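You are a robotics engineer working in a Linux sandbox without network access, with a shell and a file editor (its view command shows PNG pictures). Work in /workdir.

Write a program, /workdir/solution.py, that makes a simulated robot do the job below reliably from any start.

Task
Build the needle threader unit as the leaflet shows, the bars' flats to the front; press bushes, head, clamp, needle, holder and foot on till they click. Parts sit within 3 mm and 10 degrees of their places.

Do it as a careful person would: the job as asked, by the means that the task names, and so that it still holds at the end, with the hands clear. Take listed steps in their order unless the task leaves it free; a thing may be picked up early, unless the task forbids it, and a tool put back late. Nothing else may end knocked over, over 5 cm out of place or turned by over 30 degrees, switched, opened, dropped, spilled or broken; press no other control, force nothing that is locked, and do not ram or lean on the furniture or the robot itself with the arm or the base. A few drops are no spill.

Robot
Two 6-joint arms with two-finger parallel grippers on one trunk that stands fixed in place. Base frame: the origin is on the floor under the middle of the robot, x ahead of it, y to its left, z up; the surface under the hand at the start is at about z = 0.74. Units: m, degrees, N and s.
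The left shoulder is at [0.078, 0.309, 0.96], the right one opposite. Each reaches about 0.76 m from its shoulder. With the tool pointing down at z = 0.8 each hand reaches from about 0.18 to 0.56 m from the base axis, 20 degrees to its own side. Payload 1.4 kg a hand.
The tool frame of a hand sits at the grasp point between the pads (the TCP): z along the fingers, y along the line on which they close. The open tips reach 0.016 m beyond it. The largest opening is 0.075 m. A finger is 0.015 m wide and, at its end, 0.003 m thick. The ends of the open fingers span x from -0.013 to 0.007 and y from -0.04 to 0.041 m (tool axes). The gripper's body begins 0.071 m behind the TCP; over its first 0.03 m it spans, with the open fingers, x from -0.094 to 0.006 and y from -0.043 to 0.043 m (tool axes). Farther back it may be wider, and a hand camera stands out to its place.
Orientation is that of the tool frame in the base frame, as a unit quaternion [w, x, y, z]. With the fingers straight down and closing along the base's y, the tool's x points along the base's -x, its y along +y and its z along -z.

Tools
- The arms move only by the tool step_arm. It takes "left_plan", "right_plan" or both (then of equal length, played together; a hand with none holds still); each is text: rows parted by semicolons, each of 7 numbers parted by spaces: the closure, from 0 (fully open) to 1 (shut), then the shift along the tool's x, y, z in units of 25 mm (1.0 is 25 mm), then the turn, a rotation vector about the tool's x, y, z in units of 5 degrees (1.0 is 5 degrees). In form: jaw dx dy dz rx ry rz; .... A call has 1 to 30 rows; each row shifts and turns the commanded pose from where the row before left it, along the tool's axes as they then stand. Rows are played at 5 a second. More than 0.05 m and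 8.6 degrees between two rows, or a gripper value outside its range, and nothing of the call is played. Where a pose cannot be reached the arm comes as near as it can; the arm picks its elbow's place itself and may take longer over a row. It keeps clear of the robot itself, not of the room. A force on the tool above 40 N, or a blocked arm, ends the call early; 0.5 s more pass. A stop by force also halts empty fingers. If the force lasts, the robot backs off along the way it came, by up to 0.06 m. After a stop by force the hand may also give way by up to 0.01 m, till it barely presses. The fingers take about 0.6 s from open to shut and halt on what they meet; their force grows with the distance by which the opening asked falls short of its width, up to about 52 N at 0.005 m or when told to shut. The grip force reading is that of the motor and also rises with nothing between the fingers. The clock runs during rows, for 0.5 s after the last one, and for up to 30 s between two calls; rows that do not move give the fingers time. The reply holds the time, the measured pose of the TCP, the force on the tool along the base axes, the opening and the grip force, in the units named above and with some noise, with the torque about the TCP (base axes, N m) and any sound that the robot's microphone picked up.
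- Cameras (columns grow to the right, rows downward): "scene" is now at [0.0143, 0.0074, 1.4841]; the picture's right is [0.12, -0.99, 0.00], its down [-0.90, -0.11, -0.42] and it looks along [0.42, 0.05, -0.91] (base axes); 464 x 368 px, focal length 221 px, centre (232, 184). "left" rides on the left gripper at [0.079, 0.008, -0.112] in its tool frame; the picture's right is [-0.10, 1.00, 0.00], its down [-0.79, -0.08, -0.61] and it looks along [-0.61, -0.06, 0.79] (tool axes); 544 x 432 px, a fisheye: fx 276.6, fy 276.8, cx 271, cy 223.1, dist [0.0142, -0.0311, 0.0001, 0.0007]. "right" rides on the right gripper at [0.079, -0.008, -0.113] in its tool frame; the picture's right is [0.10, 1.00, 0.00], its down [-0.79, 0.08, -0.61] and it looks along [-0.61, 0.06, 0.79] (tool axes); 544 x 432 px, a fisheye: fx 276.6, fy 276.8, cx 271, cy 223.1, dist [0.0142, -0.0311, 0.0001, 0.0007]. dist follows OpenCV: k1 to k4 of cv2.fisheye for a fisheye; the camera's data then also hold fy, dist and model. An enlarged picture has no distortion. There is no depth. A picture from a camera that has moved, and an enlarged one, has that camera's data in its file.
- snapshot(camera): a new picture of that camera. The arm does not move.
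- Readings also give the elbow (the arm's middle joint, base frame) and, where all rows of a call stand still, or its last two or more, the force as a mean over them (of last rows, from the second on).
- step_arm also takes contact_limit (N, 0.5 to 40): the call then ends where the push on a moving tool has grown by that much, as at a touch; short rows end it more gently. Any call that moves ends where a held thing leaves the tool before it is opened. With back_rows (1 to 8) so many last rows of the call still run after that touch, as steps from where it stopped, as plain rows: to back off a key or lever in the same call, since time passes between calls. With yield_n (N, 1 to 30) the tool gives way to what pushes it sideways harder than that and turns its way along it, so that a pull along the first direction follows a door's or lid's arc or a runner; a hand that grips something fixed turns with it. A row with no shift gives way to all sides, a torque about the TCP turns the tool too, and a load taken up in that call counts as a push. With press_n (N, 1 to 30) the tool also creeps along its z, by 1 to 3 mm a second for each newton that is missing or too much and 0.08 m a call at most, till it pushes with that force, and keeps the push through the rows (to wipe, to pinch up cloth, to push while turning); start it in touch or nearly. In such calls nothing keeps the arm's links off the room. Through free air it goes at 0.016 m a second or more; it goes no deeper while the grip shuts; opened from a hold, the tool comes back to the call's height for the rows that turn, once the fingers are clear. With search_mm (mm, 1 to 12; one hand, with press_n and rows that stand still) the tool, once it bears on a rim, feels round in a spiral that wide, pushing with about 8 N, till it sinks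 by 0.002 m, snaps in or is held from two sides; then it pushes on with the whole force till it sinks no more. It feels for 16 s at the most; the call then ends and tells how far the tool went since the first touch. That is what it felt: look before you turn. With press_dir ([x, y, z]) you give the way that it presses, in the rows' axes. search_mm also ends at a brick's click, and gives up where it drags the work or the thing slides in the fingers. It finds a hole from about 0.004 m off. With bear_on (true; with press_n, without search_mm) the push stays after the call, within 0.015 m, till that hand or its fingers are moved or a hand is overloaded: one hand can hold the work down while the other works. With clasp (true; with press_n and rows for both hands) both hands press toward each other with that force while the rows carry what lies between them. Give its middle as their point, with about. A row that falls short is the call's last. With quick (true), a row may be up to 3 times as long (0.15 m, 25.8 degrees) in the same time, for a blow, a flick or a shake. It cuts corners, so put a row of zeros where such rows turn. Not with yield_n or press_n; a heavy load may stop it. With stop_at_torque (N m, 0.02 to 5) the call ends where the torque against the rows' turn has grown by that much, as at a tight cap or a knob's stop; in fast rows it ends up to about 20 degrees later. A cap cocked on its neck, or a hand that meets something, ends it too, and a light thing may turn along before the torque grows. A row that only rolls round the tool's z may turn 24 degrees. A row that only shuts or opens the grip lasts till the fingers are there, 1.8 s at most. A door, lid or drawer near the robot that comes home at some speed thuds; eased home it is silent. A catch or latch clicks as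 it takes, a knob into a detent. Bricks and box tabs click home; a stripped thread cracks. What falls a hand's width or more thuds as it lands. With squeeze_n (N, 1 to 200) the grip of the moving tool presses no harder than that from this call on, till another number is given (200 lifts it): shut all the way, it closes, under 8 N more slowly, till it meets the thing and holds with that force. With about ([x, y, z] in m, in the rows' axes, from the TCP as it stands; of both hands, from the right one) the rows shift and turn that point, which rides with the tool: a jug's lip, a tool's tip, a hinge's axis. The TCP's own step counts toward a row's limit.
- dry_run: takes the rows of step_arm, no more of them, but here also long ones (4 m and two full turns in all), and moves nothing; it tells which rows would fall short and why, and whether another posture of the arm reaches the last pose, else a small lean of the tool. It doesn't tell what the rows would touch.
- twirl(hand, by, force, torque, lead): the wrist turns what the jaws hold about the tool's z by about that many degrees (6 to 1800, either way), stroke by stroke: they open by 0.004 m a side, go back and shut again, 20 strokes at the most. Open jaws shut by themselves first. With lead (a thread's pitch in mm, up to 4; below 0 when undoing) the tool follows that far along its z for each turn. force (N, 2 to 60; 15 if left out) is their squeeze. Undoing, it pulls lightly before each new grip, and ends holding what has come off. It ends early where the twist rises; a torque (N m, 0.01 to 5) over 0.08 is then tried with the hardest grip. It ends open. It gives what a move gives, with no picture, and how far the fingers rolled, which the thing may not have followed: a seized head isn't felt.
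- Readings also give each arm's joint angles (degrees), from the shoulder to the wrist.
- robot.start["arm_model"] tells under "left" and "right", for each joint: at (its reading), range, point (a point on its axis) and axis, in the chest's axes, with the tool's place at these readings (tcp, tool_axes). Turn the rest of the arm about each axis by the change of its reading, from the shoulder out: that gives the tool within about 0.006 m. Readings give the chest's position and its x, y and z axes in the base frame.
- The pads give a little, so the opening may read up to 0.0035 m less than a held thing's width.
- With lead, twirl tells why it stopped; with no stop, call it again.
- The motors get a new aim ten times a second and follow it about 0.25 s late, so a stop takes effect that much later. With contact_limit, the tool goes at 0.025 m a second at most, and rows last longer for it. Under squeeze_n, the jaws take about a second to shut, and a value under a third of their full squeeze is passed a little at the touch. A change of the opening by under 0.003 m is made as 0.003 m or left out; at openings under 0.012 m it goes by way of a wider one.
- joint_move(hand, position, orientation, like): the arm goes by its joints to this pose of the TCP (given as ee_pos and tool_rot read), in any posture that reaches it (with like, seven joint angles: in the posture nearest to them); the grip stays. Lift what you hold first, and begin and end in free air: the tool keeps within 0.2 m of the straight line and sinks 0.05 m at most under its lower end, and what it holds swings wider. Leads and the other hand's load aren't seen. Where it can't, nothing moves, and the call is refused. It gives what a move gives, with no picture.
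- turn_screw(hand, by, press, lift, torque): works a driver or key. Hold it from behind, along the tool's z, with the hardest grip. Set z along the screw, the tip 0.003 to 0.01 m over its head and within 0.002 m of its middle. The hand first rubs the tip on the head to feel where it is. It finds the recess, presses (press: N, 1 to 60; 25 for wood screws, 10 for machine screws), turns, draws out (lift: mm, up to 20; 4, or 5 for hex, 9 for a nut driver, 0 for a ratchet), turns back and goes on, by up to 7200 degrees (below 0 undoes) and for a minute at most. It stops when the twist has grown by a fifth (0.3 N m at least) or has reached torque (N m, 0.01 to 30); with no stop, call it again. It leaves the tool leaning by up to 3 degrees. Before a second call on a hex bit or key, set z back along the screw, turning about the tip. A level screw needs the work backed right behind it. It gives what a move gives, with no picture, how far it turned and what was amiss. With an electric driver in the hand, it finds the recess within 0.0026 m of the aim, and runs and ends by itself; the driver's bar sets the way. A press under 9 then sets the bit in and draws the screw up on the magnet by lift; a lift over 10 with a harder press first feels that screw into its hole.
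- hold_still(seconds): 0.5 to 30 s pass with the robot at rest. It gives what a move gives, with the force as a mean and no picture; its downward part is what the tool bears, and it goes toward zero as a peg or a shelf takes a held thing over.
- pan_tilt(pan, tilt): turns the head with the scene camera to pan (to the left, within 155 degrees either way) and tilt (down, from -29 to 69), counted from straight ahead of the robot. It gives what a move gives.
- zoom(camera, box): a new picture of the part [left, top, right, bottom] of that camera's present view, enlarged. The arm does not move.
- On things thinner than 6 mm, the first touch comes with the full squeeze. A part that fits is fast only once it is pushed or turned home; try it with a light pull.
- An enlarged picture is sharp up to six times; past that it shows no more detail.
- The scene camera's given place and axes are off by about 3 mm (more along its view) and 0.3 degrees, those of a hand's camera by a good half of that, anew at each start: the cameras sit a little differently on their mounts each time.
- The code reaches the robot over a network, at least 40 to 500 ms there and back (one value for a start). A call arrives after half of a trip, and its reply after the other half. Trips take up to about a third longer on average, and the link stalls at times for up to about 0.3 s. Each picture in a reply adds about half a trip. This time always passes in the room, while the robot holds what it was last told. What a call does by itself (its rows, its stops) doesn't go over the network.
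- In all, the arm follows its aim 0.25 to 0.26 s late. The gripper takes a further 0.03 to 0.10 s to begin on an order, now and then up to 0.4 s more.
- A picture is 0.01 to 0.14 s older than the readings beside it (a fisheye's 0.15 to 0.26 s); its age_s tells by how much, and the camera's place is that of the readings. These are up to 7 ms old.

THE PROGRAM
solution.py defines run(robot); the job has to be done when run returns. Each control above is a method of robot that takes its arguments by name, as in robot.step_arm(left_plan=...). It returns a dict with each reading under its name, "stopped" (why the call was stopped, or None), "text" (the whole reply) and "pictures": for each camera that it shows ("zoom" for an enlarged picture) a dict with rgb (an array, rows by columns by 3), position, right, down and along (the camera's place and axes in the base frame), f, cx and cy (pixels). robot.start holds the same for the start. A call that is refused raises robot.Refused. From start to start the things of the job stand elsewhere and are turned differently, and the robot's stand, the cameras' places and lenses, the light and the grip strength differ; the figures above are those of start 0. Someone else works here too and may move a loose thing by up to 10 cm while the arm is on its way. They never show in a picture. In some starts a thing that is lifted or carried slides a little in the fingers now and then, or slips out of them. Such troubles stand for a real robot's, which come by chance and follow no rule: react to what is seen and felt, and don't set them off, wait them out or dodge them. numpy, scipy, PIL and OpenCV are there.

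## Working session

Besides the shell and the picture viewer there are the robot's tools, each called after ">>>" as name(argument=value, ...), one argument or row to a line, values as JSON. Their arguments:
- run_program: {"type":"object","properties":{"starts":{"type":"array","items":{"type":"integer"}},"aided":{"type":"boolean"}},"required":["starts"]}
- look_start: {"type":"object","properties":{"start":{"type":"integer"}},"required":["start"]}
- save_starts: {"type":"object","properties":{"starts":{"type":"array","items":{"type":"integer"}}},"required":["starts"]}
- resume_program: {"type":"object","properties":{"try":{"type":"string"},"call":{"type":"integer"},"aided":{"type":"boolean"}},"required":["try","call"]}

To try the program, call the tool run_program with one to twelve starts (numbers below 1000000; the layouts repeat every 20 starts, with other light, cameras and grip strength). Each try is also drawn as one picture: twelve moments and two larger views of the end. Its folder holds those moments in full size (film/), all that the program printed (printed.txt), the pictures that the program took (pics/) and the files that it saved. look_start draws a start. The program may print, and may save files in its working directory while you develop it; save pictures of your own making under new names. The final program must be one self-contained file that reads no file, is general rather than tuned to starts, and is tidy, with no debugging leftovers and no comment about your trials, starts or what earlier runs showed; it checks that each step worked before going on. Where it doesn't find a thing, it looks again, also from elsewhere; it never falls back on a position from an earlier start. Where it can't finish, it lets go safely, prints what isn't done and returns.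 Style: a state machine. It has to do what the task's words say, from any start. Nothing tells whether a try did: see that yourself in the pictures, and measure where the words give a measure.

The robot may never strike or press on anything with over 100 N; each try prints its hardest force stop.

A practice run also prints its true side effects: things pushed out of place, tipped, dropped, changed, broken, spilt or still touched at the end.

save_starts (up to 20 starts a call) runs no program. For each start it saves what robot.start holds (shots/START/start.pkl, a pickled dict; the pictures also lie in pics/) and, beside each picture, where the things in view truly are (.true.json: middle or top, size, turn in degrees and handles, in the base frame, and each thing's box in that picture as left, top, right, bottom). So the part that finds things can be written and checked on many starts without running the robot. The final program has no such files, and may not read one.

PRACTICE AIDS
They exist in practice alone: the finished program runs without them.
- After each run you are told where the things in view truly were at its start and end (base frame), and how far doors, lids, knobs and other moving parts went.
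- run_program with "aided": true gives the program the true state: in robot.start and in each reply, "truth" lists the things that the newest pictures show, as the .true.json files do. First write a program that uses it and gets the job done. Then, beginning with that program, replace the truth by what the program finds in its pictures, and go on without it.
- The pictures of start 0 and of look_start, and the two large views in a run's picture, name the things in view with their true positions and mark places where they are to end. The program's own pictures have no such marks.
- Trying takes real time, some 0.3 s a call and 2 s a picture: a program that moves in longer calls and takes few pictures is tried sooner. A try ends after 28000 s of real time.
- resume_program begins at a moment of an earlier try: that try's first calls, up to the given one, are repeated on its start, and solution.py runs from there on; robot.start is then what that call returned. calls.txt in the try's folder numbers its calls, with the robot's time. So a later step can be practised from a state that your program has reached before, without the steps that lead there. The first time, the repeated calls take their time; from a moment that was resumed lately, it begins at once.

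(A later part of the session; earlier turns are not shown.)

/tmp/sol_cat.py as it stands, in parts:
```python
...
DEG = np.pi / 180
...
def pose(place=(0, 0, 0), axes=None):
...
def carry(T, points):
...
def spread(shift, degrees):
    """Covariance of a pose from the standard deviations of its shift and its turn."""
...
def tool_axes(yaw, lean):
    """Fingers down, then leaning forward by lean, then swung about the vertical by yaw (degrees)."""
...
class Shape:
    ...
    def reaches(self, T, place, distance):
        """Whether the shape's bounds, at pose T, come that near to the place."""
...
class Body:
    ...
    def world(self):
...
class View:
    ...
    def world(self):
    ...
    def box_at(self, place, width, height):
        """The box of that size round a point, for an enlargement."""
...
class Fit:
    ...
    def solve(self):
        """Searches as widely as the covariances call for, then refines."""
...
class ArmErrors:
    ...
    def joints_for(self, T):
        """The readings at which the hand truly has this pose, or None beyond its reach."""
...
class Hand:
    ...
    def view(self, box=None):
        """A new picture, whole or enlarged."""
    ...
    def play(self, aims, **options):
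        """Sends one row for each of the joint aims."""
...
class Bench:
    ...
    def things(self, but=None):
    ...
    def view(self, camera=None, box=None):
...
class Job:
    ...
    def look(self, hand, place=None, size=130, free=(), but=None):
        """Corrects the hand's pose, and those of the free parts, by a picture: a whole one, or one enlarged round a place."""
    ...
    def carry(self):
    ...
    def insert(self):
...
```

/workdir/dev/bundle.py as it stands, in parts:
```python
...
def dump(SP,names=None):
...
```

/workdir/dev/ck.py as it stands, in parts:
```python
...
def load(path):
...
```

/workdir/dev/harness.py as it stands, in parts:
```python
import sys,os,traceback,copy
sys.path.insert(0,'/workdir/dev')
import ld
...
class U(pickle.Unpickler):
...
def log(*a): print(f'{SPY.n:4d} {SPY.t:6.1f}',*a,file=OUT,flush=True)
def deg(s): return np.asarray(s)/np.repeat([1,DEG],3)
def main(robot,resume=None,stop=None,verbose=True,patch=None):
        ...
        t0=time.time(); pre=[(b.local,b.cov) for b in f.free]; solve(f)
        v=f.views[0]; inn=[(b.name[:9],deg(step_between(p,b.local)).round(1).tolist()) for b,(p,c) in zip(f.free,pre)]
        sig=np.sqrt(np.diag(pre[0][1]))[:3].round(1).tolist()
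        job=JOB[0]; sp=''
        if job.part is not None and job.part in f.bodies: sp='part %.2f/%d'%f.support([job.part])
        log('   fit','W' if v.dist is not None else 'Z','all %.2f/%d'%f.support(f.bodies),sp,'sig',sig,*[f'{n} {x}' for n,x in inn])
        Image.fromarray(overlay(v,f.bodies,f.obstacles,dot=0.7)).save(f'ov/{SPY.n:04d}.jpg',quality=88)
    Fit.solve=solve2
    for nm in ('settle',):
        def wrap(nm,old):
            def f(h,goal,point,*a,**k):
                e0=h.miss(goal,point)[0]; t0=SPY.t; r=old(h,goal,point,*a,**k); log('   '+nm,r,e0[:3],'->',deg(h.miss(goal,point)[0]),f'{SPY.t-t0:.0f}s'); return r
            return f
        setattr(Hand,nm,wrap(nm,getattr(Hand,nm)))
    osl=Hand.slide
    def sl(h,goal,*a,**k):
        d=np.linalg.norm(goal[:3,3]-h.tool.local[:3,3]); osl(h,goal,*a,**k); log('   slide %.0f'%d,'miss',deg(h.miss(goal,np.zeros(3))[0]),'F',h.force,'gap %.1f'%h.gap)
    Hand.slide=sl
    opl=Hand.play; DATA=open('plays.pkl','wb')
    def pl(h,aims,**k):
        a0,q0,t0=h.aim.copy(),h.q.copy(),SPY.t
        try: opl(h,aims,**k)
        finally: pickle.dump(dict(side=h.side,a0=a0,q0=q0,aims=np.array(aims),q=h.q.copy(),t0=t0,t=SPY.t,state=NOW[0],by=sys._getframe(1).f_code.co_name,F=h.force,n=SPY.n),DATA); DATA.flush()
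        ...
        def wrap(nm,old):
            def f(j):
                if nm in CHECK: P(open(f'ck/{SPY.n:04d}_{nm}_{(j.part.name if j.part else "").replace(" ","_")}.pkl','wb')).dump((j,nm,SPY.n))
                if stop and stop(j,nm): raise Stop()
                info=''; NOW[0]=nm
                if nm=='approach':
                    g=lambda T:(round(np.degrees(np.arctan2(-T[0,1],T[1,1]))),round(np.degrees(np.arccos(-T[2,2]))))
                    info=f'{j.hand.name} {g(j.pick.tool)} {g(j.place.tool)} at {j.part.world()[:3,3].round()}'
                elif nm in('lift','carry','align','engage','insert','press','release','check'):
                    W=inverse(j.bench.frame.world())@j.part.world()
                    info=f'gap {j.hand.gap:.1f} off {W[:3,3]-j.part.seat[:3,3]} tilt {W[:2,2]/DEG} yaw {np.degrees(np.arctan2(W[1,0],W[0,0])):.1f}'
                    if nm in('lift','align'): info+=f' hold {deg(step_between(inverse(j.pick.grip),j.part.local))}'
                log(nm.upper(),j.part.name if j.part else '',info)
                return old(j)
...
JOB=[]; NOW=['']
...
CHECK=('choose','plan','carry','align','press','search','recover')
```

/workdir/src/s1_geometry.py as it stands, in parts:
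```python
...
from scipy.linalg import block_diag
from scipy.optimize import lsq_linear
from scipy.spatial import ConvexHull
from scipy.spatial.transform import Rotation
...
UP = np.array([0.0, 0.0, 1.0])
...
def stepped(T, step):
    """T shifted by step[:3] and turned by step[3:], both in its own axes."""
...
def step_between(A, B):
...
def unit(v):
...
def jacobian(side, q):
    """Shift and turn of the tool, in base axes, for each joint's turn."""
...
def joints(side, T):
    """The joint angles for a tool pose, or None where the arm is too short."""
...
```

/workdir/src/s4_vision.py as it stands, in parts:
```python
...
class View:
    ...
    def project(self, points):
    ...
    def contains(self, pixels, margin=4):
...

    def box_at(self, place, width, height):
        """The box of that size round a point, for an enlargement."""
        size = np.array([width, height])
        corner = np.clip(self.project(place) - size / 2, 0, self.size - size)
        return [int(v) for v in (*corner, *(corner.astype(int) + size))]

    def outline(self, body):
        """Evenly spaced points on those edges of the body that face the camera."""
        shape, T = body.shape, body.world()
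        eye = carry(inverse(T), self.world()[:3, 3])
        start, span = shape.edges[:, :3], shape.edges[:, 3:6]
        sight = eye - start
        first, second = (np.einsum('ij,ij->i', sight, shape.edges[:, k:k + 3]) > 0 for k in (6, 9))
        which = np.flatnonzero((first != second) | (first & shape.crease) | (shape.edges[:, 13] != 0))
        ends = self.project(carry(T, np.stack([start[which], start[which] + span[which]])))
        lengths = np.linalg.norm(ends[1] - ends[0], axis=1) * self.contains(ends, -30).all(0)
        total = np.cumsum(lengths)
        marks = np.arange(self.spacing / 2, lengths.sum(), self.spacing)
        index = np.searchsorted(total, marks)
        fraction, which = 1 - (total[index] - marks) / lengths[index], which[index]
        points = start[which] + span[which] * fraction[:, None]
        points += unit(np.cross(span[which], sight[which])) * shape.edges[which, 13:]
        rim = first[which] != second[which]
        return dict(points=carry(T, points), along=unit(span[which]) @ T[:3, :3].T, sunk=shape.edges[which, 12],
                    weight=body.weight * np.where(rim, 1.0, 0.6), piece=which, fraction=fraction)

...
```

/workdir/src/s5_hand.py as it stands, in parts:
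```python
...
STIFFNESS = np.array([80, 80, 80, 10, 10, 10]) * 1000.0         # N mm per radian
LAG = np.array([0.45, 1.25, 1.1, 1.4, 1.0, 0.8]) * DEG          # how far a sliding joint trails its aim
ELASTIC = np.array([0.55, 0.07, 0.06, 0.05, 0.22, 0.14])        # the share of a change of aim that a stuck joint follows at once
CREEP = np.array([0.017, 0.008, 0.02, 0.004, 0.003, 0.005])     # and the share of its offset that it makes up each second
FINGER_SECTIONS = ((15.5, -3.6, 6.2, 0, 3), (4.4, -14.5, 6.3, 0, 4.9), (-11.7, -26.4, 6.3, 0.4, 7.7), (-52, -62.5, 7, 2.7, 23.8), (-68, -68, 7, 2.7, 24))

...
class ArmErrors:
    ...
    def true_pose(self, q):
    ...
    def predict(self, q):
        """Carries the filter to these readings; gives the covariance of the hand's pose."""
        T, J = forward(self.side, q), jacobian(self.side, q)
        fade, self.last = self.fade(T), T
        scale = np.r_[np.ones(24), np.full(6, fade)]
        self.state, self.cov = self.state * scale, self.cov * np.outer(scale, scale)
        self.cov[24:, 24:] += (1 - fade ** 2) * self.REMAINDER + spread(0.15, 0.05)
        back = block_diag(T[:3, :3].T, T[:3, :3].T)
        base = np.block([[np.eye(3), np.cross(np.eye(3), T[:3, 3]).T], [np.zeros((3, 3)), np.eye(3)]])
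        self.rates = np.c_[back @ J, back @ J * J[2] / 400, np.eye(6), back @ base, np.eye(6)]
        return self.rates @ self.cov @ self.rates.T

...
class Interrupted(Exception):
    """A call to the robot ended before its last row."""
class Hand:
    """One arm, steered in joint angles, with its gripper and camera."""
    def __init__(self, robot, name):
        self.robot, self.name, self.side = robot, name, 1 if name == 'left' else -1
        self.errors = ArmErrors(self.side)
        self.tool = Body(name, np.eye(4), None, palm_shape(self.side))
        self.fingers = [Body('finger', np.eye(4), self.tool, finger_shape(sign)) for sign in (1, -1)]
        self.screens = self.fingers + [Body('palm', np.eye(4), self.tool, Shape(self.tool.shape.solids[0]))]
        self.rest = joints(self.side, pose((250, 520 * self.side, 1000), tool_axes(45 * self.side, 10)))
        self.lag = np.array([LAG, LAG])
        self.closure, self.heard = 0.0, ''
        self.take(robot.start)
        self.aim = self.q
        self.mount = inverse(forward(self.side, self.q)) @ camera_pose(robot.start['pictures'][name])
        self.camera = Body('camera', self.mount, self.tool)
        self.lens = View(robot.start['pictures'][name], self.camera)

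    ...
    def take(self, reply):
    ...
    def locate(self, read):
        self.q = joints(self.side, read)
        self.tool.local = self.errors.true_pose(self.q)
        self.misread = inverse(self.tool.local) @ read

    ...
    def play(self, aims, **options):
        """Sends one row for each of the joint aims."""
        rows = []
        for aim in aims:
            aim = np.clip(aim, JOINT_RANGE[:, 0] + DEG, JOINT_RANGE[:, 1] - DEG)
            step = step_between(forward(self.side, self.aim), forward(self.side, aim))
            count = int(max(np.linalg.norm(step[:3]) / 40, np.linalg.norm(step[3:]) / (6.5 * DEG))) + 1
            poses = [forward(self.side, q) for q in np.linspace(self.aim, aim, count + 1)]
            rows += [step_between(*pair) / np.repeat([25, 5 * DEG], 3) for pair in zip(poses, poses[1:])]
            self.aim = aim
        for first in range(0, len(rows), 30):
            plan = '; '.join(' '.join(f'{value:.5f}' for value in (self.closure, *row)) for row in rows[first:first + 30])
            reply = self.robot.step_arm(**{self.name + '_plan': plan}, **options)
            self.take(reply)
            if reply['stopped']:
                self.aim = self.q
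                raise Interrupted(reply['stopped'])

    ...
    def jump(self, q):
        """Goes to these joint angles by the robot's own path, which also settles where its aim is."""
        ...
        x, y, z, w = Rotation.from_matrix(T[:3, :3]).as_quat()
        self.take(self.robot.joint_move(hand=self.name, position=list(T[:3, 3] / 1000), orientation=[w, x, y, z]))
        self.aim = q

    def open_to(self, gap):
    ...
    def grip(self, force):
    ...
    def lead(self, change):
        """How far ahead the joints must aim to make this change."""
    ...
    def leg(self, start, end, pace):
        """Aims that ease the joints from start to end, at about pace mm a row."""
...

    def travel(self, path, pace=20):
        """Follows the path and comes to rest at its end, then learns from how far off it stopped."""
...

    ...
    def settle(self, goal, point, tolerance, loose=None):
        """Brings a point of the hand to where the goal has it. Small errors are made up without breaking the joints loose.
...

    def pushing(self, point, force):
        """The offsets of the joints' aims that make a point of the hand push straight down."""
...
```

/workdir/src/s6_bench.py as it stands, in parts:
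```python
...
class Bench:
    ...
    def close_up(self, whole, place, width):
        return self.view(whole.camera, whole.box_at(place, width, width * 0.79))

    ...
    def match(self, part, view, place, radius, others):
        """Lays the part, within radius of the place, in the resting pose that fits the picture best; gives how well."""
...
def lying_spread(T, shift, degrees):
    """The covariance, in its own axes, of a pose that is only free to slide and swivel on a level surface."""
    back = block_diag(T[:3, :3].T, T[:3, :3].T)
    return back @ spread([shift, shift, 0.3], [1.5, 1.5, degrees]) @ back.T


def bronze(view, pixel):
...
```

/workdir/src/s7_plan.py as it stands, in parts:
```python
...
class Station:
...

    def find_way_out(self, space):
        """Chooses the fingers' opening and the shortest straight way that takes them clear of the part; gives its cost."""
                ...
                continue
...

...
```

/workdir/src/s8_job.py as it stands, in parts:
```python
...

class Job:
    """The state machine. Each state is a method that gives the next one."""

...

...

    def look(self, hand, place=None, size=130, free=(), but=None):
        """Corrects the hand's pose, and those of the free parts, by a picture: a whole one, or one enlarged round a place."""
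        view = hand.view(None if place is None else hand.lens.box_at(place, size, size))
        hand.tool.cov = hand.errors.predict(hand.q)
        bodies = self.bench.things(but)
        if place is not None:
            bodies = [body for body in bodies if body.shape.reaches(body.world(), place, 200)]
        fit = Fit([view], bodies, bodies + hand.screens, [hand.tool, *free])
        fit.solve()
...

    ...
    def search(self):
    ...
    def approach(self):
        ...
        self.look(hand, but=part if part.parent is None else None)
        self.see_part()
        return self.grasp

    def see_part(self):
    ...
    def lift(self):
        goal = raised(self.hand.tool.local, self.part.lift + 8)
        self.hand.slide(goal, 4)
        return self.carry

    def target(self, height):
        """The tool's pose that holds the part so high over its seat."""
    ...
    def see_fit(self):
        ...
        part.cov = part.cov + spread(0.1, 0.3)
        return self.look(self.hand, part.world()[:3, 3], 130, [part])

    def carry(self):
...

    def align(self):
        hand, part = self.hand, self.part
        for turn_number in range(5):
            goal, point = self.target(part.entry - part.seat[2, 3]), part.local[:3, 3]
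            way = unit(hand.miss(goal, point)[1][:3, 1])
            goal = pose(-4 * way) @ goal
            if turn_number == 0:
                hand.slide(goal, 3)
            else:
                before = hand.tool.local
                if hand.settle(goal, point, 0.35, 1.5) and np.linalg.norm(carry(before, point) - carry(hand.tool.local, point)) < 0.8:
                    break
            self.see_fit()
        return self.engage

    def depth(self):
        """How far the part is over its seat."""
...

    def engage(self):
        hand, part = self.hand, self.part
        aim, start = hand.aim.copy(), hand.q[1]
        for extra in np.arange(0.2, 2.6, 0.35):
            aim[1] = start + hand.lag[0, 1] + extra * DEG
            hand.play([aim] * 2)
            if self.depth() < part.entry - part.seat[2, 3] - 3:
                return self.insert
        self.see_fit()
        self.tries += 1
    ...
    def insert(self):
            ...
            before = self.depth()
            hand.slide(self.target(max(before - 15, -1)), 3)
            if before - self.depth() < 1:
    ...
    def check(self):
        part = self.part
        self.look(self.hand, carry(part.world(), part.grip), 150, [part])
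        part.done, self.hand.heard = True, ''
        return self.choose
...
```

View /tmp/a.png

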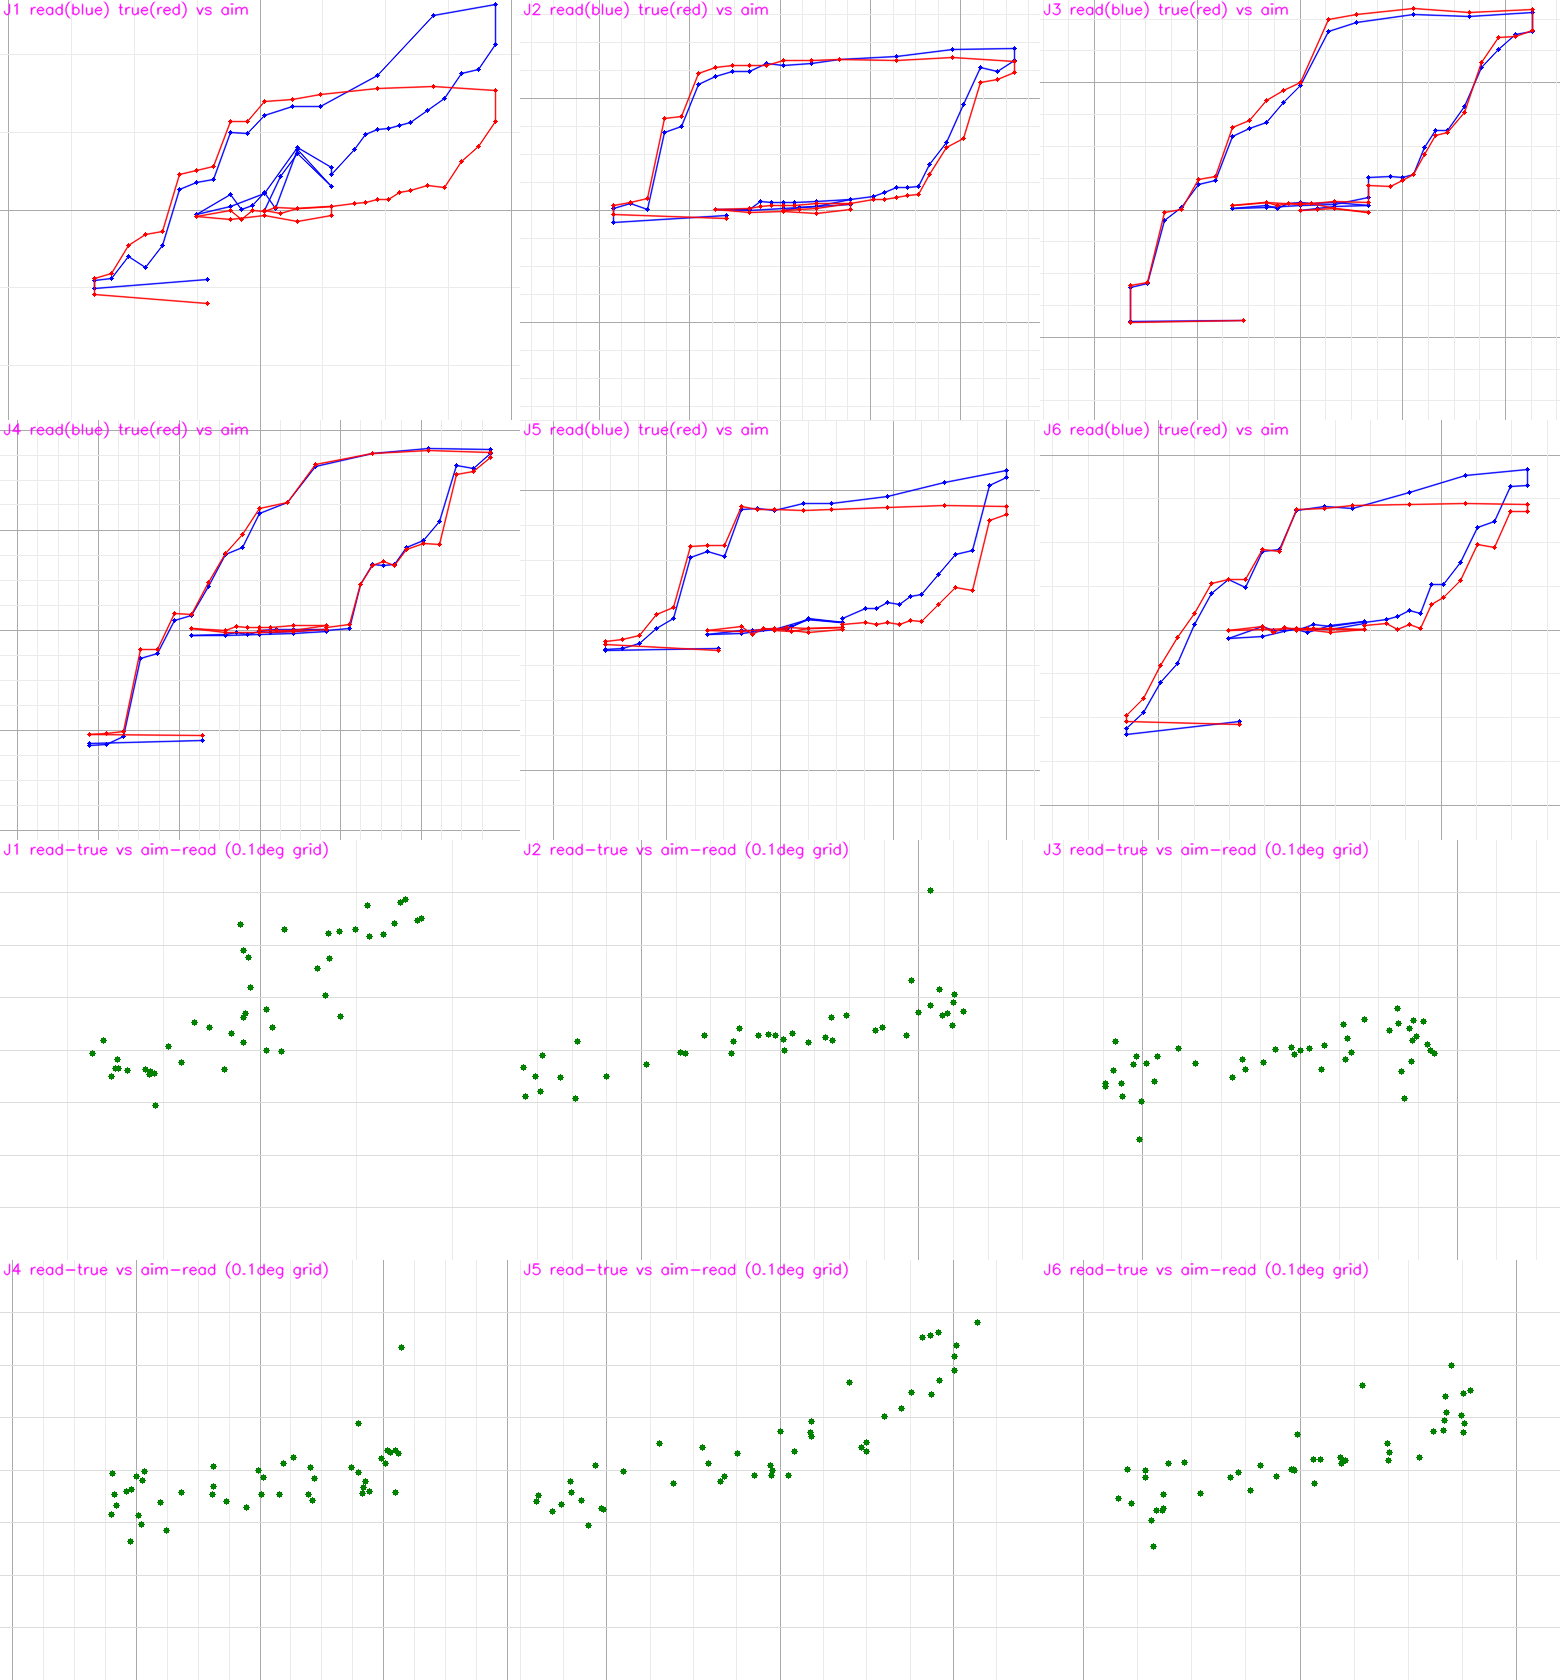

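```bash
cd /workdir && cat > solution.py <<'E'
import sys,os; sys.path.insert(0,'/workdir/dev')
import harness
from harness import *
def probe(j):
    no=int(os.getcwd().split('start')[-1]); D=[]
    h=j.hands[no//20%2]; 
    T=j.bench.board.local@pose((-25,10*h.side,145),tool_axes(-20*h.side,25))
    j.go(h,T); j.look(h); place=carry(j.bench.frame.world(),(0,0,90)); j.look(h,place,200)
    box=h.lens.box_at(place,240,240); base=h.q.copy(); off=h.misread.copy()
    bodies=j.bench.things()[1:3]
    def shot(tag):
        v=h.view(box); h.tool.cov=spread(1.5,0.5); f=Fit([v],bodies,bodies+h.screens,[h.tool]); f.solve()
        D.append((tag,harness.SPY.t,h.aim.copy(),h.q.copy(),h.errors.joints_for(h.tool.local))); pickle.dump(D,open('D.pkl','wb'))
    h.play([h.q]*3); shot(0)
    for kind in (1,2):
      for s in ((1.0,1.2,1.4,1.6,1.8,2.0,2.3,2.6) if kind==1 else (.8,1.0,1.1,1.2,1.35,1.5,1.7)):
        for sign in (1,1,-1,-1):
            b=h.q.copy(); h.play([b+sign*s*LAG]*kind+[b]*2); shot((kind,sign*s))
def run(robot):
    def patch(job): Job.choose=probe
    harness.main(robot,patch=patch)
E
```

```text
(no output)
```

>>> run_program(
  starts=[0,25],
)

```text
start 0: the program ran to its end; ended at 166 s after 153 calls; force stops 0; side effects: none; picture: runs/021_start0/film.png
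truly, at the start (base frame, m): threader shaft middle [0.42, 0.14, 0.812], turned -90.0 degrees; needle bar middle [0.421, -0.13, 0.818], turned -90.0 degrees; presser bar middle [0.421, -0.195, 0.835], turned -90.0 degrees; oil ring middle [0.35, -0.13, 0.764], turned -90.0 degrees; presser spring middle [0.35, -0.195, 0.778], turned -90.0 degrees; presser collar middle [0.35, -0.26, 0.765], turned -90.0 degrees; return spring middle [0.42, 0.205, 0.772], turned -90.0 degrees; threader lever middle [0.35, 0.155, 0.766], turned -90.0 degrees; stop collar middle [0.35, 0.23, 0.765], turned -90.0 degrees; bronze bush middle [0.452, -0.088, 0.761], turned 123.0 degrees; bronze bush middle [0.453, 0.095, 0.761], turned -6.0 degrees; threader head middle [0.294, 0.136, 0.767], turned -90.0 degrees; needle clamp middle [0.29, -0.136, 0.77], turned -90.0 degrees; foot holder middle [0.288, -0.195, 0.771], turned -90.0 degrees; zigzag foot middle [0.285, -0.26, 0.765], turned -90.0 degrees; head frame middle [0.35, 0.005, 0.818], turned -90.0 degrees
truly, at the end (base frame, m): threader shaft middle [0.42, 0.14, 0.812], turned -90.0 degrees; needle bar middle [0.421, -0.13, 0.818], turned -90.0 degrees; presser bar middle [0.421, -0.195, 0.835], turned -90.0 degrees; oil ring middle [0.35, -0.13, 0.764], turned -90.0 degrees; presser spring middle [0.35, -0.195, 0.778], turned -90.0 degrees; presser collar middle [0.35, -0.26, 0.765], turned -90.0 degrees; return spring middle [0.42, 0.205, 0.772], turned -90.0 degrees; threader lever middle [0.35, 0.155, 0.766], turned -90.0 degrees; stop collar middle [0.35, 0.23, 0.765], turned -90.0 degrees; bronze bush middle [0.453, 0.095, 0.761], turned -6.0 degrees; threader head middle [0.294, 0.136, 0.767], turned -90.0 degrees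; needle clamp middle [0.29, -0.136, 0.77], turned -90.0 degrees; machine needle middle [0.23, -0.13, 0.772], turned -90.0 degrees; foot holder middle [0.288, -0.195, 0.771], turned -90.0 degrees; zigzag foot middle [0.285, -0.26, 0.765], turned -90.0 degrees; head frame middle [0.35, 0.005, 0.818], turned -90.0 degrees

start 25: the program ran to its end; ended at 164 s after 153 calls; force stops 0; side effects: none; picture: runs/021_start25/film.png
truly, at the start (base frame, m): threader shaft middle [0.47, 0.14, 0.812], turned -90.0 degrees; needle bar middle [0.471, -0.13, 0.818], turned -90.0 degrees; presser bar middle [0.471, -0.195, 0.835], turned -90.0 degrees; oil ring middle [0.4, -0.13, 0.764], turned -90.0 degrees; presser spring middle [0.4, -0.195, 0.778], turned -90.0 degrees; presser collar middle [0.4, -0.26, 0.765], turned -90.0 degrees; return spring middle [0.47, 0.205, 0.772], turned -90.0 degrees; threader lever middle [0.4, 0.155, 0.766], turned -90.0 degrees; stop collar middle [0.4, 0.23, 0.765], turned -90.0 degrees; bronze bush middle [0.231, 0.145, 0.761], turned -23.0 degrees; bronze bush middle [0.523, 0.094, 0.761], turned 126.0 degrees; threader head middle [0.344, 0.136, 0.767], turned -90.0 degrees; needle clamp middle [0.34, -0.136, 0.77], turned -90.0 degrees; foot holder middle [0.338, -0.195, 0.771], turned -90.0 degrees; zigzag foot middle [0.335, -0.26, 0.765], turned -90.0 degrees; head frame middle [0.4, 0.005, 0.818], turned -90.0 degrees
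truly, at the end (base frame, m): threader shaft middle [0.47, 0.14, 0.812], turned -90.0 degrees; needle bar middle [0.471, -0.13, 0.818], turned -90.0 degrees; presser bar middle [0.471, -0.195, 0.835], turned -90.0 degrees; oil ring middle [0.4, -0.13, 0.764], turned -90.0 degrees; presser spring middle [0.4, -0.195, 0.778], turned -90.0 degrees; presser collar middle [0.4, -0.26, 0.765], turned -90.0 degrees; return spring middle [0.47, 0.205, 0.772], turned -90.0 degrees; threader lever middle [0.4, 0.155, 0.766], turned -90.0 degrees; stop collar middle [0.4, 0.23, 0.765], turned -90.0 degrees; bronze bush middle [0.231, 0.145, 0.761], turned -23.0 degrees; bronze bush middle [0.523, 0.094, 0.761], turned 126.0 degrees; threader head middle [0.344, 0.136, 0.767], turned -90.0 degrees; needle clamp middle [0.34, -0.136, 0.77], turned -90.0 degrees; machine needle middle [0.28, -0.13, 0.772], turned -90.0 degrees; foot holder middle [0.338, -0.195, 0.771], turned -90.0 degrees; zigzag foot middle [0.335, -0.26, 0.765], turned -90.0 degrees
```

```bash
cd /workdir && cat > /tmp/t6.py <<'E'
import sys; sys.path.insert(0,'/workdir/dev')
from ld import *
for f in sys.argv[1:]:
  D=pickle.load(open(f,'rb')); print(f)
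  for k in range(1,len(D)-1,2):
    print(D[k][0],(D[k][4]-D[k-1][4])/DEG,(D[k+1][4]-D[k][4])/DEG)
E
python3 /tmp/t6.py runs/021_start*/D.pkl
```

```text
runs/021_start0/D.pkl
(1, 1.0) [-0.02  0.   -0.    0.03 -0.03 -0.01] [ 0.   -0.02  0.03 -0.01  0.01  0.01]
(1, -1.0) [-0.    0.01 -0.02  0.01  0.   -0.01] [-0.02 -0.02  0.   -0.   -0.02  0.  ]
(1, 1.2) [-0.01 -0.    0.02  0.04 -0.01 -0.01] [ 0.01 -0.    0.03 -0.01  0.02  0.01]
(1, -1.2) [ 0.    0.03 -0.05 -0.11  0.01 -0.01] [ 0.    0.01 -0.01 -0.13  0.01  0.02]
(1, 1.4) [-0.03 -0.04  0.2   0.06 -0.04 -0.01] [0.05 0.03 0.09 0.07 0.06 0.  ]
(1, -1.4) [-0.03  0.01 -0.04 -0.02 -0.05 -0.07] [-0.01 -0.06  0.08 -0.25 -0.01 -0.03]
(1, 1.6) [0.06 0.09 0.15 0.4  0.08 0.01] [0.01 0.24 0.09 0.6  0.03 0.05]
(1, -1.6) [-0.01 -0.   -0.02 -0.38 -0.02 -0.21] [-0.22 -0.01 -0.33 -0.22 -0.06 -0.24]
(1, 1.8) [0.18 0.73 0.36 1.14 0.28 0.17] [0.03 0.59 0.47 0.77 0.18 0.08]
(1, -1.8) [-0.26 -0.03 -0.24 -0.77 -0.09 -0.27] [-0.02  0.02 -0.25 -0.66 -0.08 -0.19]
(1, 2.0) [0.26 0.75 1.21 0.53 0.3  0.2 ] [0.06 0.52 1.07 0.81 0.11 0.17]
(1, -2.0) [-0.14 -0.41 -0.2  -1.14 -0.04 -0.31] [-0.05 -0.25 -0.08 -1.15 -0.14 -0.31]
(1, 2.3) [0.46 1.12 1.09 1.11 0.52 0.41] [0.22 1.16 0.96 0.77 0.46 0.32]
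(1, -2.3) [-0.6  -0.71 -0.63 -1.3  -0.51 -0.64] [-0.37 -0.39 -0.53 -0.97 -0.4  -0.58]
(1, 2.6) [0.72 1.48 1.67 0.84 0.86 0.74] [0.13 1.49 1.29 0.98 0.47 0.31]
(1, -2.6) [-0.71 -1.37 -0.64 -1.34 -0.82 -1.06] [-0.37 -1.08 -1.22 -0.79 -0.51 -0.79]
(2, 0.8) [-0.02 -0.02  0.1   0.25 -0.05  0.  ] [ 0.01  0.02 -0.    0.39  0.02  0.01]
(2, -0.8) [-0.05 -0.01 -0.02  0.03 -0.01 -0.01] [-0.12 -0.01  0.01 -0.04  0.01  0.01]
(2, 1.0) [-0.04 -0.02  0.2   0.29 -0.06 -0.03] [ 0.02 -0.01  0.02  0.46  0.03  0.03]
(2, -1.0) [-0.26 -0.01  0.01 -0.13 -0.03 -0.04] [-0.18  0.01 -0.03 -0.05 -0.01 -0.04]
(2, 1.1) [-0.01 -0.    0.02  0.5  -0.01 -0.01] [0.01 0.01 0.03 0.37 0.02 0.02]
(2, -1.1) [-0.17  0.01 -0.06 -0.56  0.05 -0.01] [-0.07 -0.04  0.02 -0.67 -0.05 -0.02]
(2, 1.2) [-0.01  0.3   0.11  0.5  -0.02 -0.01] [0.02 0.13 0.07 0.45 0.03 0.02]
(2, -1.2) [-0.32 -0.02 -0.24 -0.26 -0.02 -0.38] [-0.15  0.   -0.15 -0.21 -0.   -0.31]
(2, 1.35) [-0.02  0.27  0.28  0.75 -0.03 -0.01] [-0.02  0.02  0.46  0.76 -0.01 -0.03]
(2, -1.35) [-0.15 -0.02 -0.22 -0.61 -0.02 -0.35] [-0.16 -0.01 -0.15 -0.44 -0.05 -0.43]
(2, 1.5) [-0.03  0.41  0.48  0.93  0.02 -0.04] [0.06 0.55 0.57 0.9  0.14 0.1 ]
(2, -1.5) [-0.43  0.06 -0.45 -0.67 -0.13 -0.52] [-0.21 -0.03 -0.66 -0.58 -0.17 -0.44]
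(2, 1.7) [0.02 0.79 0.62 1.32 0.2  0.01] [-0.    0.67  0.82  1.2   0.17  0.  ]
(2, -1.7) [-0.5  -0.32 -0.71 -0.73 -0.29 -0.66] [-0.4  -0.17 -0.72 -0.75 -0.26 -0.59]
runs/021_start25/D.pkl
(1, 1.0) [ 0.02  0.02 -0.03  0.15  0.03  0.04] [-0.   -0.02  0.03 -0.03 -0.   -0.01]
(1, -1.0) [-0.    0.04 -0.06  0.04  0.    0.03] [-0.01 -0.   -0.   -0.   -0.02 -0.04]
(1, 1.2) [ 0.02  0.01 -0.01  0.22  0.04  0.03] [-0.02 -0.01  0.02  0.03 -0.04 -0.03]
(1, -1.2) [ 0.02 -0.   -0.   -0.    0.04  0.03] [-0.    0.02 -0.03 -0.03 -0.01 -0.01]
(1, 1.4) [-0.   -0.02  0.06  0.28  0.01  0.01] [-0.   -0.01  0.04  0.29  0.04  0.15]
(1, -1.4) [-0.01  0.04 -0.07 -0.13 -0.01 -0.11] [ 0.   -0.03  0.04 -0.06 -0.   -0.01]
(1, 1.6) [0.01 0.01 0.1  0.32 0.03 0.04] [-0.02 -0.01  0.21  0.13  0.17  0.1 ]
(1, -1.6) [-0.01  0.01 -0.03 -0.31 -0.11 -0.22] [ 0.01 -0.   -0.04 -0.06 -0.06 -0.01]
(1, 1.8) [0.01 0.72 0.41 1.18 0.38 0.36] [0.03 0.59 0.55 0.72 0.55 0.29]
(1, -1.8) [-0.16 -0.02 -0.37 -0.66 -0.45 -0.43] [-0.04  0.02 -0.48 -0.55 -0.41 -0.31]
(1, 2.0) [0.04 0.68 0.74 0.89 0.51 0.39] [0.16 1.07 0.29 1.35 0.64 0.37]
(1, -2.0) [-0.09 -0.04 -0.7  -0.85 -0.45 -0.33] [-0.09  0.01 -0.71 -0.55 -0.45 -0.32]
(1, 2.3) [0.26 1.18 1.02 1.38 0.97 0.66] [0.09 1.25 0.76 1.36 0.5  0.46]
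(1, -2.3) [-0.43 -0.32 -0.76 -1.1  -0.6  -0.59] [-0.   -0.16 -0.84 -1.01 -0.38 -0.27]
(1, 2.6) [0.49 1.51 1.62 0.91 1.04 0.81] [0.12 1.38 0.86 1.25 0.79 0.54]
(1, -2.6) [-0.47 -1.13 -0.27 -1.57 -0.73 -0.63] [-0.03 -0.45 -0.81 -1.02 -0.74 -0.69]
(2, 0.8) [0.01 0.07 0.1  0.16 0.02 0.09] [ 0.   -0.04  0.07 -0.01 -0.01  0.04]
(2, -0.8) [ 0.01  0.03 -0.06 -0.21  0.02  0.02] [ 0.    0.01 -0.04 -0.02  0.    0.01]
(2, 1.0) [-0.01 -0.02  0.33  0.16 -0.01  0.04] [0.02 0.01 0.39 0.27 0.02 0.04]
(2, -1.0) [ 0.   -0.02  0.01 -0.43  0.   -0.01] [-0.02  0.01 -0.01 -0.28 -0.03 -0.03]
(2, 1.1) [0.03 0.02 0.08 0.49 0.21 0.08] [-0.01 -0.    0.51  0.16  0.12  0.03]
(2, -1.1) [ 0.01  0.01 -0.03 -0.26  0.01 -0.04] [-0.02 -0.02  0.01 -0.12 -0.03 -0.1 ]
(2, 1.2) [0.01 0.01 1.09 0.16 0.21 0.  ] [0.02 0.28 0.4  0.41 0.18 0.02]
(2, -1.2) [-0.14  0.   -0.03 -0.64 -0.07 -0.18] [-0.15  0.   -0.22 -0.16 -0.23 -0.09]
(2, 1.35) [-0.04  0.22  0.44  0.86  0.42 -0.01] [-0.01  0.15  0.62  0.8   0.17  0.36]
(2, -1.35) [-0.28 -0.09  0.12 -0.97 -0.28 -0.27] [-0.02 -0.03  0.   -0.59 -0.27 -0.14]
(2, 1.5) [0.03 0.38 0.93 0.89 0.34 0.45] [-0.02  0.32  1.08  0.69  0.21  0.26]
(2, -1.5) [-0.12 -0.09  0.1  -1.25 -0.29 -0.26] [-0.05  0.06 -0.39 -0.71 -0.35 -0.39]
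(2, 1.7) [0.06 0.87 1.04 1.22 0.83 0.63] [-0.07  0.8   0.92  1.27  0.6   0.48]
(2, -1.7) [-0.22 -0.16 -0.44 -1.24 -0.59 -0.38] [-0.06 -0.12 -0.65 -0.77 -0.59 -0.29]
```

```bash
cd /workdir && export OMP_NUM_THREADS=1 && cat > dev/lags.py <<'E'
import sys; sys.path.insert(0,'/workdir/dev')
from ld import *
def plays(f):
    o=open(f,'rb')
    while True:
        try: yield pickle.load(o)
        except EOFError: return
if __name__=='__main__':
  for f in sys.argv[1:]:
    P=list(plays(f))
    for by in ('slide','travel'):
      for side in (1,-1):
        R=[[[],[]] for _ in range(6)]
        for p in P:
            if p['by']!=by or p['side']!=side or p['state'] in('insert',): continue
            ch=p['q']-p['q0'] if by=='slide' else p['aims'][-3]-p['aims'][-5]
            x=(p['aims'][-2]-p['q'])/DEG
            for j in range(6):
                if abs(ch[j])>0.4*DEG: R[j][int(ch[j]<0)].append(x[j])
        print(by,side,' | '.join(' '.join(f'{np.mean(r):.2f}±{np.std(r):.2f}({len(r)})' if r else '-' for r in rr) for rr in R))
E
python3 dev/lags.py runs/019_start0/plays.pkl; python3 - <<'E'
import os,glob
for d in ('runs/021_start0','runs/019_start0'):
    f=sorted(glob.glob(d+'/ov/*.jpg')); print(d,len(f),os.path.getmtime(d+'/log.txt')-os.path.getmtime(f[0]))
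E
```

```text
slide 1 0.21±0.00(1) - | 1.30±0.06(2) -1.41±0.00(1) | 0.91±0.00(1) -2.03±0.00(1) | 1.61±0.00(1) -1.25±0.33(2) | - -1.41±0.00(1) | 0.49±0.00(1) -
slide -1 0.56±0.14(4) - | 1.22±0.13(5) -1.73±0.09(4) | 0.71±0.23(4) -1.61±0.14(6) | 1.27±0.15(3) -0.99±0.82(6) | 1.23±0.13(5) - | 0.68±0.17(6) -0.75±0.00(1)
travel 1 0.13±0.00(1) - | 1.46±0.00(1) -1.65±0.00(1) | 0.70±0.00(1) - | - -0.87±0.00(1) | - - | 0.71±0.00(1) -
travel -1 0.75±0.00(1) -0.39±0.00(1) | 1.14±0.21(4) - | - -1.77±0.32(5) | 1.80±0.00(1) -1.49±0.15(3) | 1.46±0.00(1) - | 1.01±0.00(1) -0.72±0.00(1)
runs/021_start0 71 192.4246792793274
runs/019_start0 29 361.24067735671997
```

```bash
cd /workdir && python3 - <<'E'
p='/workdir/src/s5_hand.py'; s=open(p).read()
a=s.index('LAG = np.array'); b=s.index('FINGER_SECTIONS =')
s=s[:a]+'''LAG = np.array([[0.5, 1.25, 0.8, 1.35, 1.2, 0.7], [0.45, 1.65, 1.65, 1.25, 1.2, 0.75]]) * DEG    # how far a sliding joint trails its aim, each way
TUG = np.array([[0.7, 1.8, 1.55, 1.75, 1.5, 1.15], [0.7, 2.3, 1.7, 1.8, 1.5, 1.1]]) * DEG        # the tug of one row that just breaks it loose
SCATTER = np.array([0.08, 0.13, 0.13, 0.14, 0.1, 0.08]) * DEG     # how much the step that follows a tug varies
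BACKLASH = np.array([0.1, 0, 0, 0, 0.06, 0.03]) * DEG
FLEX = 0.04                                                      # the share of a motor's pull that shows in its reading alone
'''+s[b:]
s=s.replace('''        self.cov[24:, 24:] += (1 - fade ** 2) * self.REMAINDER + spread(0.15, 0.05)
        back = block_diag(T[:3, :3].T, T[:3, :3].T)
''','''        back = block_diag(T[:3, :3].T, T[:3, :3].T)
        play = back @ J * (0.6 * BACKLASH + 0.025 * DEG)
        self.cov[24:, 24:] += (1 - fade ** 2) * self.REMAINDER + spread(0.15, 0.05) + play @ play.T
''')
s=s.replace('''        self.lag = np.array([LAG, LAG])
        self.closure, self.heard = 0.0, ''
        self.take(robot.start)
        self.aim = self.q
''','''        self.lag, self.tug, self.tugged = LAG.copy(), TUG.copy(), None
        self.closure, self.heard, self.aim = 0.0, '', None
        self.take(robot.start)
''')
s=s.replace('''        self.q = joints(self.side, read)
        self.tool.local = self.errors.true_pose(self.q)
''','''        """Takes in the pose that the motors report; with no aim known, the aim is taken to be there."""
        reading = joints(self.side, read)
        self.aim = reading if self.aim is None else self.aim
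        pull = self.aim - reading
        self.q = reading - FLEX * pull - BACKLASH * np.clip(pull / (0.35 * LAG[0]), -1, 1)
        self.tool.local = self.errors.true_pose(self.q)
''')
s=s.replace('''            self.take(reply)
            if reply['stopped']:
                self.aim = self.q
                raise''','''            self.aim = None if reply['stopped'] else self.aim
            self.take(reply)
            if reply['stopped']:
                raise''')
s=s.replace('''        self.take(self.robot.joint_move(hand=self.name, position=list(T[:3, 3] / 1000), orientation=[w, x, y, z]))
        self.aim = q
''','''        reply = self.robot.joint_move(hand=self.name, position=list(T[:3, 3] / 1000), orientation=[w, x, y, z])
        self.aim = q
        self.take(reply)
''')
s=s.replace('''        """Sends one row for each of the joint aims."""
        rows = []
''','''        """Sends one row for each of the joint aims."""
        rows, self.tugged = [], None
''')
a=s.index('    def travel(self'); b=s.index('    def pushing(')
s=s[:a]+'''    def learn(self, change, end):
        """Corrects the lags by how far short of its end a free motion stopped."""
        for row, sign in enumerate((1, -1)):
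            self.lag[row] = np.clip(self.lag[row] + 0.3 * sign * (end - self.q) * (sign * change > 0.4 * DEG), 0.5 * LAG[row], 1.5 * LAG[row])

    def travel(self, path, pace=20):
        """Follows the path and comes to rest at its end."""
        starts = [self.q] + path[:-1]
        aims = [aim for start, end in zip(starts, path) for aim in self.leg(start, end, pace)]
        self.play(aims + [aims[-1], path[-1] + 0.3 * (aims[-1] - path[-1])])
        self.learn(path[-1] - starts[-1], path[-1])

    def slide(self, goal, pace=5, free=True):
        """Goes to the goal in a straight line."""
        start = self.tool.local
        step = step_between(start, goal)
        count = int(max(np.linalg.norm(step[:3]), 200 * np.linalg.norm(step[3:])) / pace) + 2
        path = [self.errors.joints_for(stepped(start, step * share)) for share in np.linspace(0, 1, count + 1)]
        if any(q is None for q in path):
            raise Interrupted('out of reach')
        leads = self.lead(np.diff(path, axis=0) * count)
        aims = [path[0] + 0.8 * leads[0], *(path[1:] + leads)]
        self.play(aims + [aims[-1], aims[-1], path[-1] + 0.3 * leads[-1]])
        if free:
            self.learn(path[-1] - path[0], path[-1])

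    def miss(self, goal, point):
        """What the hand lacks of the goal at a point (tool axes), and how each joint moves it there."""
        T, J = self.tool.local, jacobian(self.side, self.q)
        J[:3] += np.cross(J[3:].T, T[:3, :3] @ point).T
        return np.r_[carry(goal, point) - carry(T, point), T[:3, :3] @ step_between(T, goal)[3:]], J

    def nudge(self, goal, point, slack):
        """Tugs at a few joints for a moment, to bring a point of the hand nearer to where the goal has it.

        The columns of slack span the error that may stay. Gives False, and does nothing, once it is within them.
        """
        if self.tugged:
            before, asked = self.tugged
            error, J = self.miss(before, point)
            short = (asked + np.linalg.solve(J, error)) * np.sign(asked)
            self.tug = np.clip(self.tug + np.array([asked > 0, asked < 0]) * np.where(short > 0.8 * np.abs(asked), short + 0.06 * TUG, 0.5 * short),
                               0.6 * TUG, 1.6 * TUG)
        error, J = self.miss(goal, point)
        scale = block_diag(np.linalg.inv(slack), np.diag(1 / (np.array([1.3, 1.3, 2.5]) * DEG)))
        rates, wanted = scale @ J, scale @ error
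        if np.linalg.norm(wanted) < 1:
            return False
        choices = []
        for subset in range(1, 64):
            used = rates * (subset >> np.arange(6) & 1)
            change = np.linalg.lstsq(used, wanted, rcond=None)[0]
            noise = np.linalg.norm(used, axis=0) * (SCATTER + 0.2 * np.abs(change))
            choices.append((np.sum((used @ change - wanted) ** 2) + 0.6 * noise @ noise, change * (np.abs(change) > 1e-6)))
        change = min(choices, key=lambda choice: choice[0])[1]
        change *= min(0.9, 1.2 * DEG / np.abs(change).max())
        before, base = self.tool.local, self.q
        self.play([base + np.sign(change) * np.where(change > 0, *self.tug) + change / 0.85, base + change, base + change])
        self.tugged = before, change
        return True

'''+s[b:]
open(p,'w').write(s)

p='/workdir/src/s1_geometry.py'; s=open(p).read()
s=s.replace("from scipy.optimize import lsq_linear\n","")
open(p,'w').write(s)

p='/workdir/src/s4_vision.py'; s=open(p).read()
a=s.index('    def box_at('); b=s.index('    def outline(')
s=s[:a]+'''    def box_round(self, places, width, shape=1.0):
        """A box for an enlargement: at least so wide, round the places, and shape times as high as wide."""
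        pixels = np.clip(self.project(np.reshape(places, (-1, 3))), 0, self.size)
        size = min(max(width, np.ptp(pixels, axis=0).max() + 0.6 * width), self.size.min()) * np.array([1, shape])
        corner = np.clip((pixels.min(0) + pixels.max(0) - size) / 2, 0, self.size - size).astype(int)
        return [int(v) for v in (*corner, *(corner + size))]

'''+s[b:]
open(p,'w').write(s)
p='/workdir/src/s6_bench.py'; s=open(p).read()
s=s.replace("whole.box_at(place, width, width * 0.79)","whole.box_round(place, width, 0.79)")
open(p,'w').write(s)

p='/workdir/src/s8_job.py'; s=open(p).read()
s=s.replace('''    def look(self, hand, place=None, size=130, free=(), but=None):
        """Corrects the hand's pose, and those of the free parts, by a picture: a whole one, or one enlarged round a place."""
        view = hand.view(None if place is None else hand.lens.box_at(place, size, size))
        hand.tool.cov = hand.errors.predict(hand.q)
        bodies = self.bench.things(but)
        if place is not None:
            bodies = [body for body in bodies if body.shape.reaches(body.world(), place, 200)]
''','''    def look(self, hand, places=None, size=130, free=(), but=None):
        """Corrects the hand's pose, and those of the free parts, by a picture: a whole one, or one enlarged round some places."""
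        view = hand.view(None if places is None else hand.lens.box_round(places, size))
        hand.tool.cov = hand.errors.predict(hand.q)
        bodies = [body for body in self.bench.things(but) if view.takes_in(body)]
''')
s=s.replace('''        self.see_part()
        hand.settle(part.world() @ self.pick.grip, point, 0.6)
''','''        for _ in range(10):
            self.see_part()
            if not hand.nudge(part.world() @ self.pick.grip, point, self.pick.slack()):
                break
''')
a=s.index('    def align(self):'); b=s.index('    def depth(self):')
s=s[:a]+'''    def align(self):
        """Brings the part to a few mm short of its entry, on the arc along which the shoulder alone will lower it."""
        hand, part = self.hand, self.part
        for attempt in range(14):
            goal, point = self.target(part.entry - part.seat[2, 3]), part.local[:3, 3]
            way = unit(hand.miss(goal, point)[1][:3, 1])
            goal = pose(-HOVER * way) @ goal
            if attempt == 0:
                hand.slide(pose(-way) @ goal, 3)
            elif not hand.nudge(goal, point, 0.45 * np.eye(3) + 1.8 * np.outer(way, way)):
                break
            self.see_fit()
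        return self.engage

'''+s[b:]
s=s.replace('''        aim, start = hand.aim.copy(), hand.q[1]
        for extra in np.arange(0.2, 2.6, 0.35):
            aim[1] = start + hand.lag[0, 1] + extra * DEG
            hand.play([aim] * 2)
            if self.depth() < part.entry - part.seat[2, 3] - 3:
                return self.insert
''','''        entry, base = part.entry - part.seat[2, 3], hand.q
        rate = -hand.miss(hand.tool.local, part.local[:3, 3])[1][2, 1]
        turns = hand.lag[0, 1] + np.array([-0.5, *(self.depth() - entry + np.array([2.5, 5, 7.5, 10]))]) / rate
        for first, last in zip(turns, turns[1:]):
            hand.play([base + np.eye(6)[1] * angle for angle in np.linspace(first, last, 4)])
            if self.depth() < entry - 2.5:
                return self.insert
''')
s=s.replace("hand.slide(self.target(max(before - 15, -1)), 3)","hand.slide(self.target(max(before - 15, -1)), 3, free=False)")
s=s.replace('''        return self.look(self.hand, part.world()[:3, 3], 130, [part])
''','''        entry = carry(self.bench.frame.world(), (*part.seat[:2, 3], part.entry))
        return self.look(self.hand, [entry, entry - 12 * UP], 130, [part])
''')
s=s.replace('''        self.look(self.hand, carry(part.world(), part.grip), 150, [part])
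        part.done''','''        top = carry(part.world(), (0, 0, part.shape.bounds[1][2]))
        self.look(self.hand, [top, carry(self.bench.frame.world(), (0, 0, 96))], 150, [part])
        part.done''')
s=s.replace('''class Job:''','''HOVER = 4.5


class Job:''')
s=s.replace('''        self.hand.slide(goal, 4)
''','''        self.hand.slide(goal, 4, free=False)
''').replace("self.part.lift + 8","self.part.lift + 5")
open(p,'w').write(s)

p='/workdir/src/s4_vision.py'; s=open(p).read()
s=s.replace('''    def box_round(''','''    def takes_in(self, body):
        """Whether some of the body may be in the picture."""
        points = carry(body.world(), body.shape.dots[::5])
        return np.any(self.contains(self.project(points), -60) & ((points - self.world()[:3, 3]) @ self.world()[:3, 2] > 0))

    def box_round(''')
open(p,'w').write(s)

p='/workdir/src/s7_plan.py'; s=open(p).read()
s=s.replace('''    def find_way_out(''','''    def slack(self):
        """The error with which the fingers may close: along them, across them and upward."""
        across = self.tool[:3, 1]
        return np.column_stack([1.2 * np.cross(across, UP), 0.7 * across, UP * np.clip(self.part.grip[2] / 8, 0.7, 2)])

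    def find_way_out(''')
open(p,'w').write(s)

p='/workdir/dev/harness.py'; s=open(p).read()
a=s.index("    for nm in ('settle',):"); b=s.index("    osl=Hand.slide")
s=s[:a]+'''    onu=Hand.nudge
    def nu(h,goal,point,slack):
        e=deg(h.miss(goal,point)[0]); got=''
        if h.tugged: er,J=h.miss(h.tugged[0],point); got=f'got {-np.linalg.solve(J,er)/DEG}'
        r=onu(h,goal,point,slack); log('   nudge',e.round(1),got,f'ask {h.tugged[1]/DEG}' if r else 'OK'); return r
    Hand.nudge=nu
'''+s[b:]
s=s.replace("if nm in CHECK: P(","if nm in CHECK: OUT.write(f'# real {time.time()-T0:.0f}\\n'); P(").replace("JOB=[];","T0=time.time(); JOB=[];")
open(p,'w').write(s)
E
cat > solution.py <<'E'
import sys; sys.path.insert(0,'/workdir/dev')
import harness
def run(robot):
    harness.main(robot)
E
export OMP_NUM_THREADS=1; python3 -c "
import sys; sys.path.insert(0,'dev'); import harness"
cat > dev/sl.py <<'E'
#!/usr/bin/env python3
# short log: sl.py run [from call] [to call] [pattern to drop]
import sys,re,glob
f=glob.glob(f'/workdir/runs/{sys.argv[1]}*/log.txt')[0]; a=int(sys.argv[2]) if len(sys.argv)>2 else 0; b=int(sys.argv[3]) if len(sys.argv)>3 else 9999
drop=sys.argv[4] if len(sys.argv)>4 else None; n=0
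for l in open(f):
    m=re.match(r' *(\d+) +[\d.]+ ',l)
    if m: n=int(m.group(1))
    if a<=n<=b and not (drop and re.search(drop,l)):
        l=re.sub(r'sig \[[^]]*\] ','',l); l=re.sub(r'\S+ joints allow[^|]*\| ','',l); l=re.sub(r' +',' ',l.replace(', ',' ').replace('[ ','[')); print(l.strip()[:210])
E
chmod +x dev/sl.py
```

```text
(no output)
```

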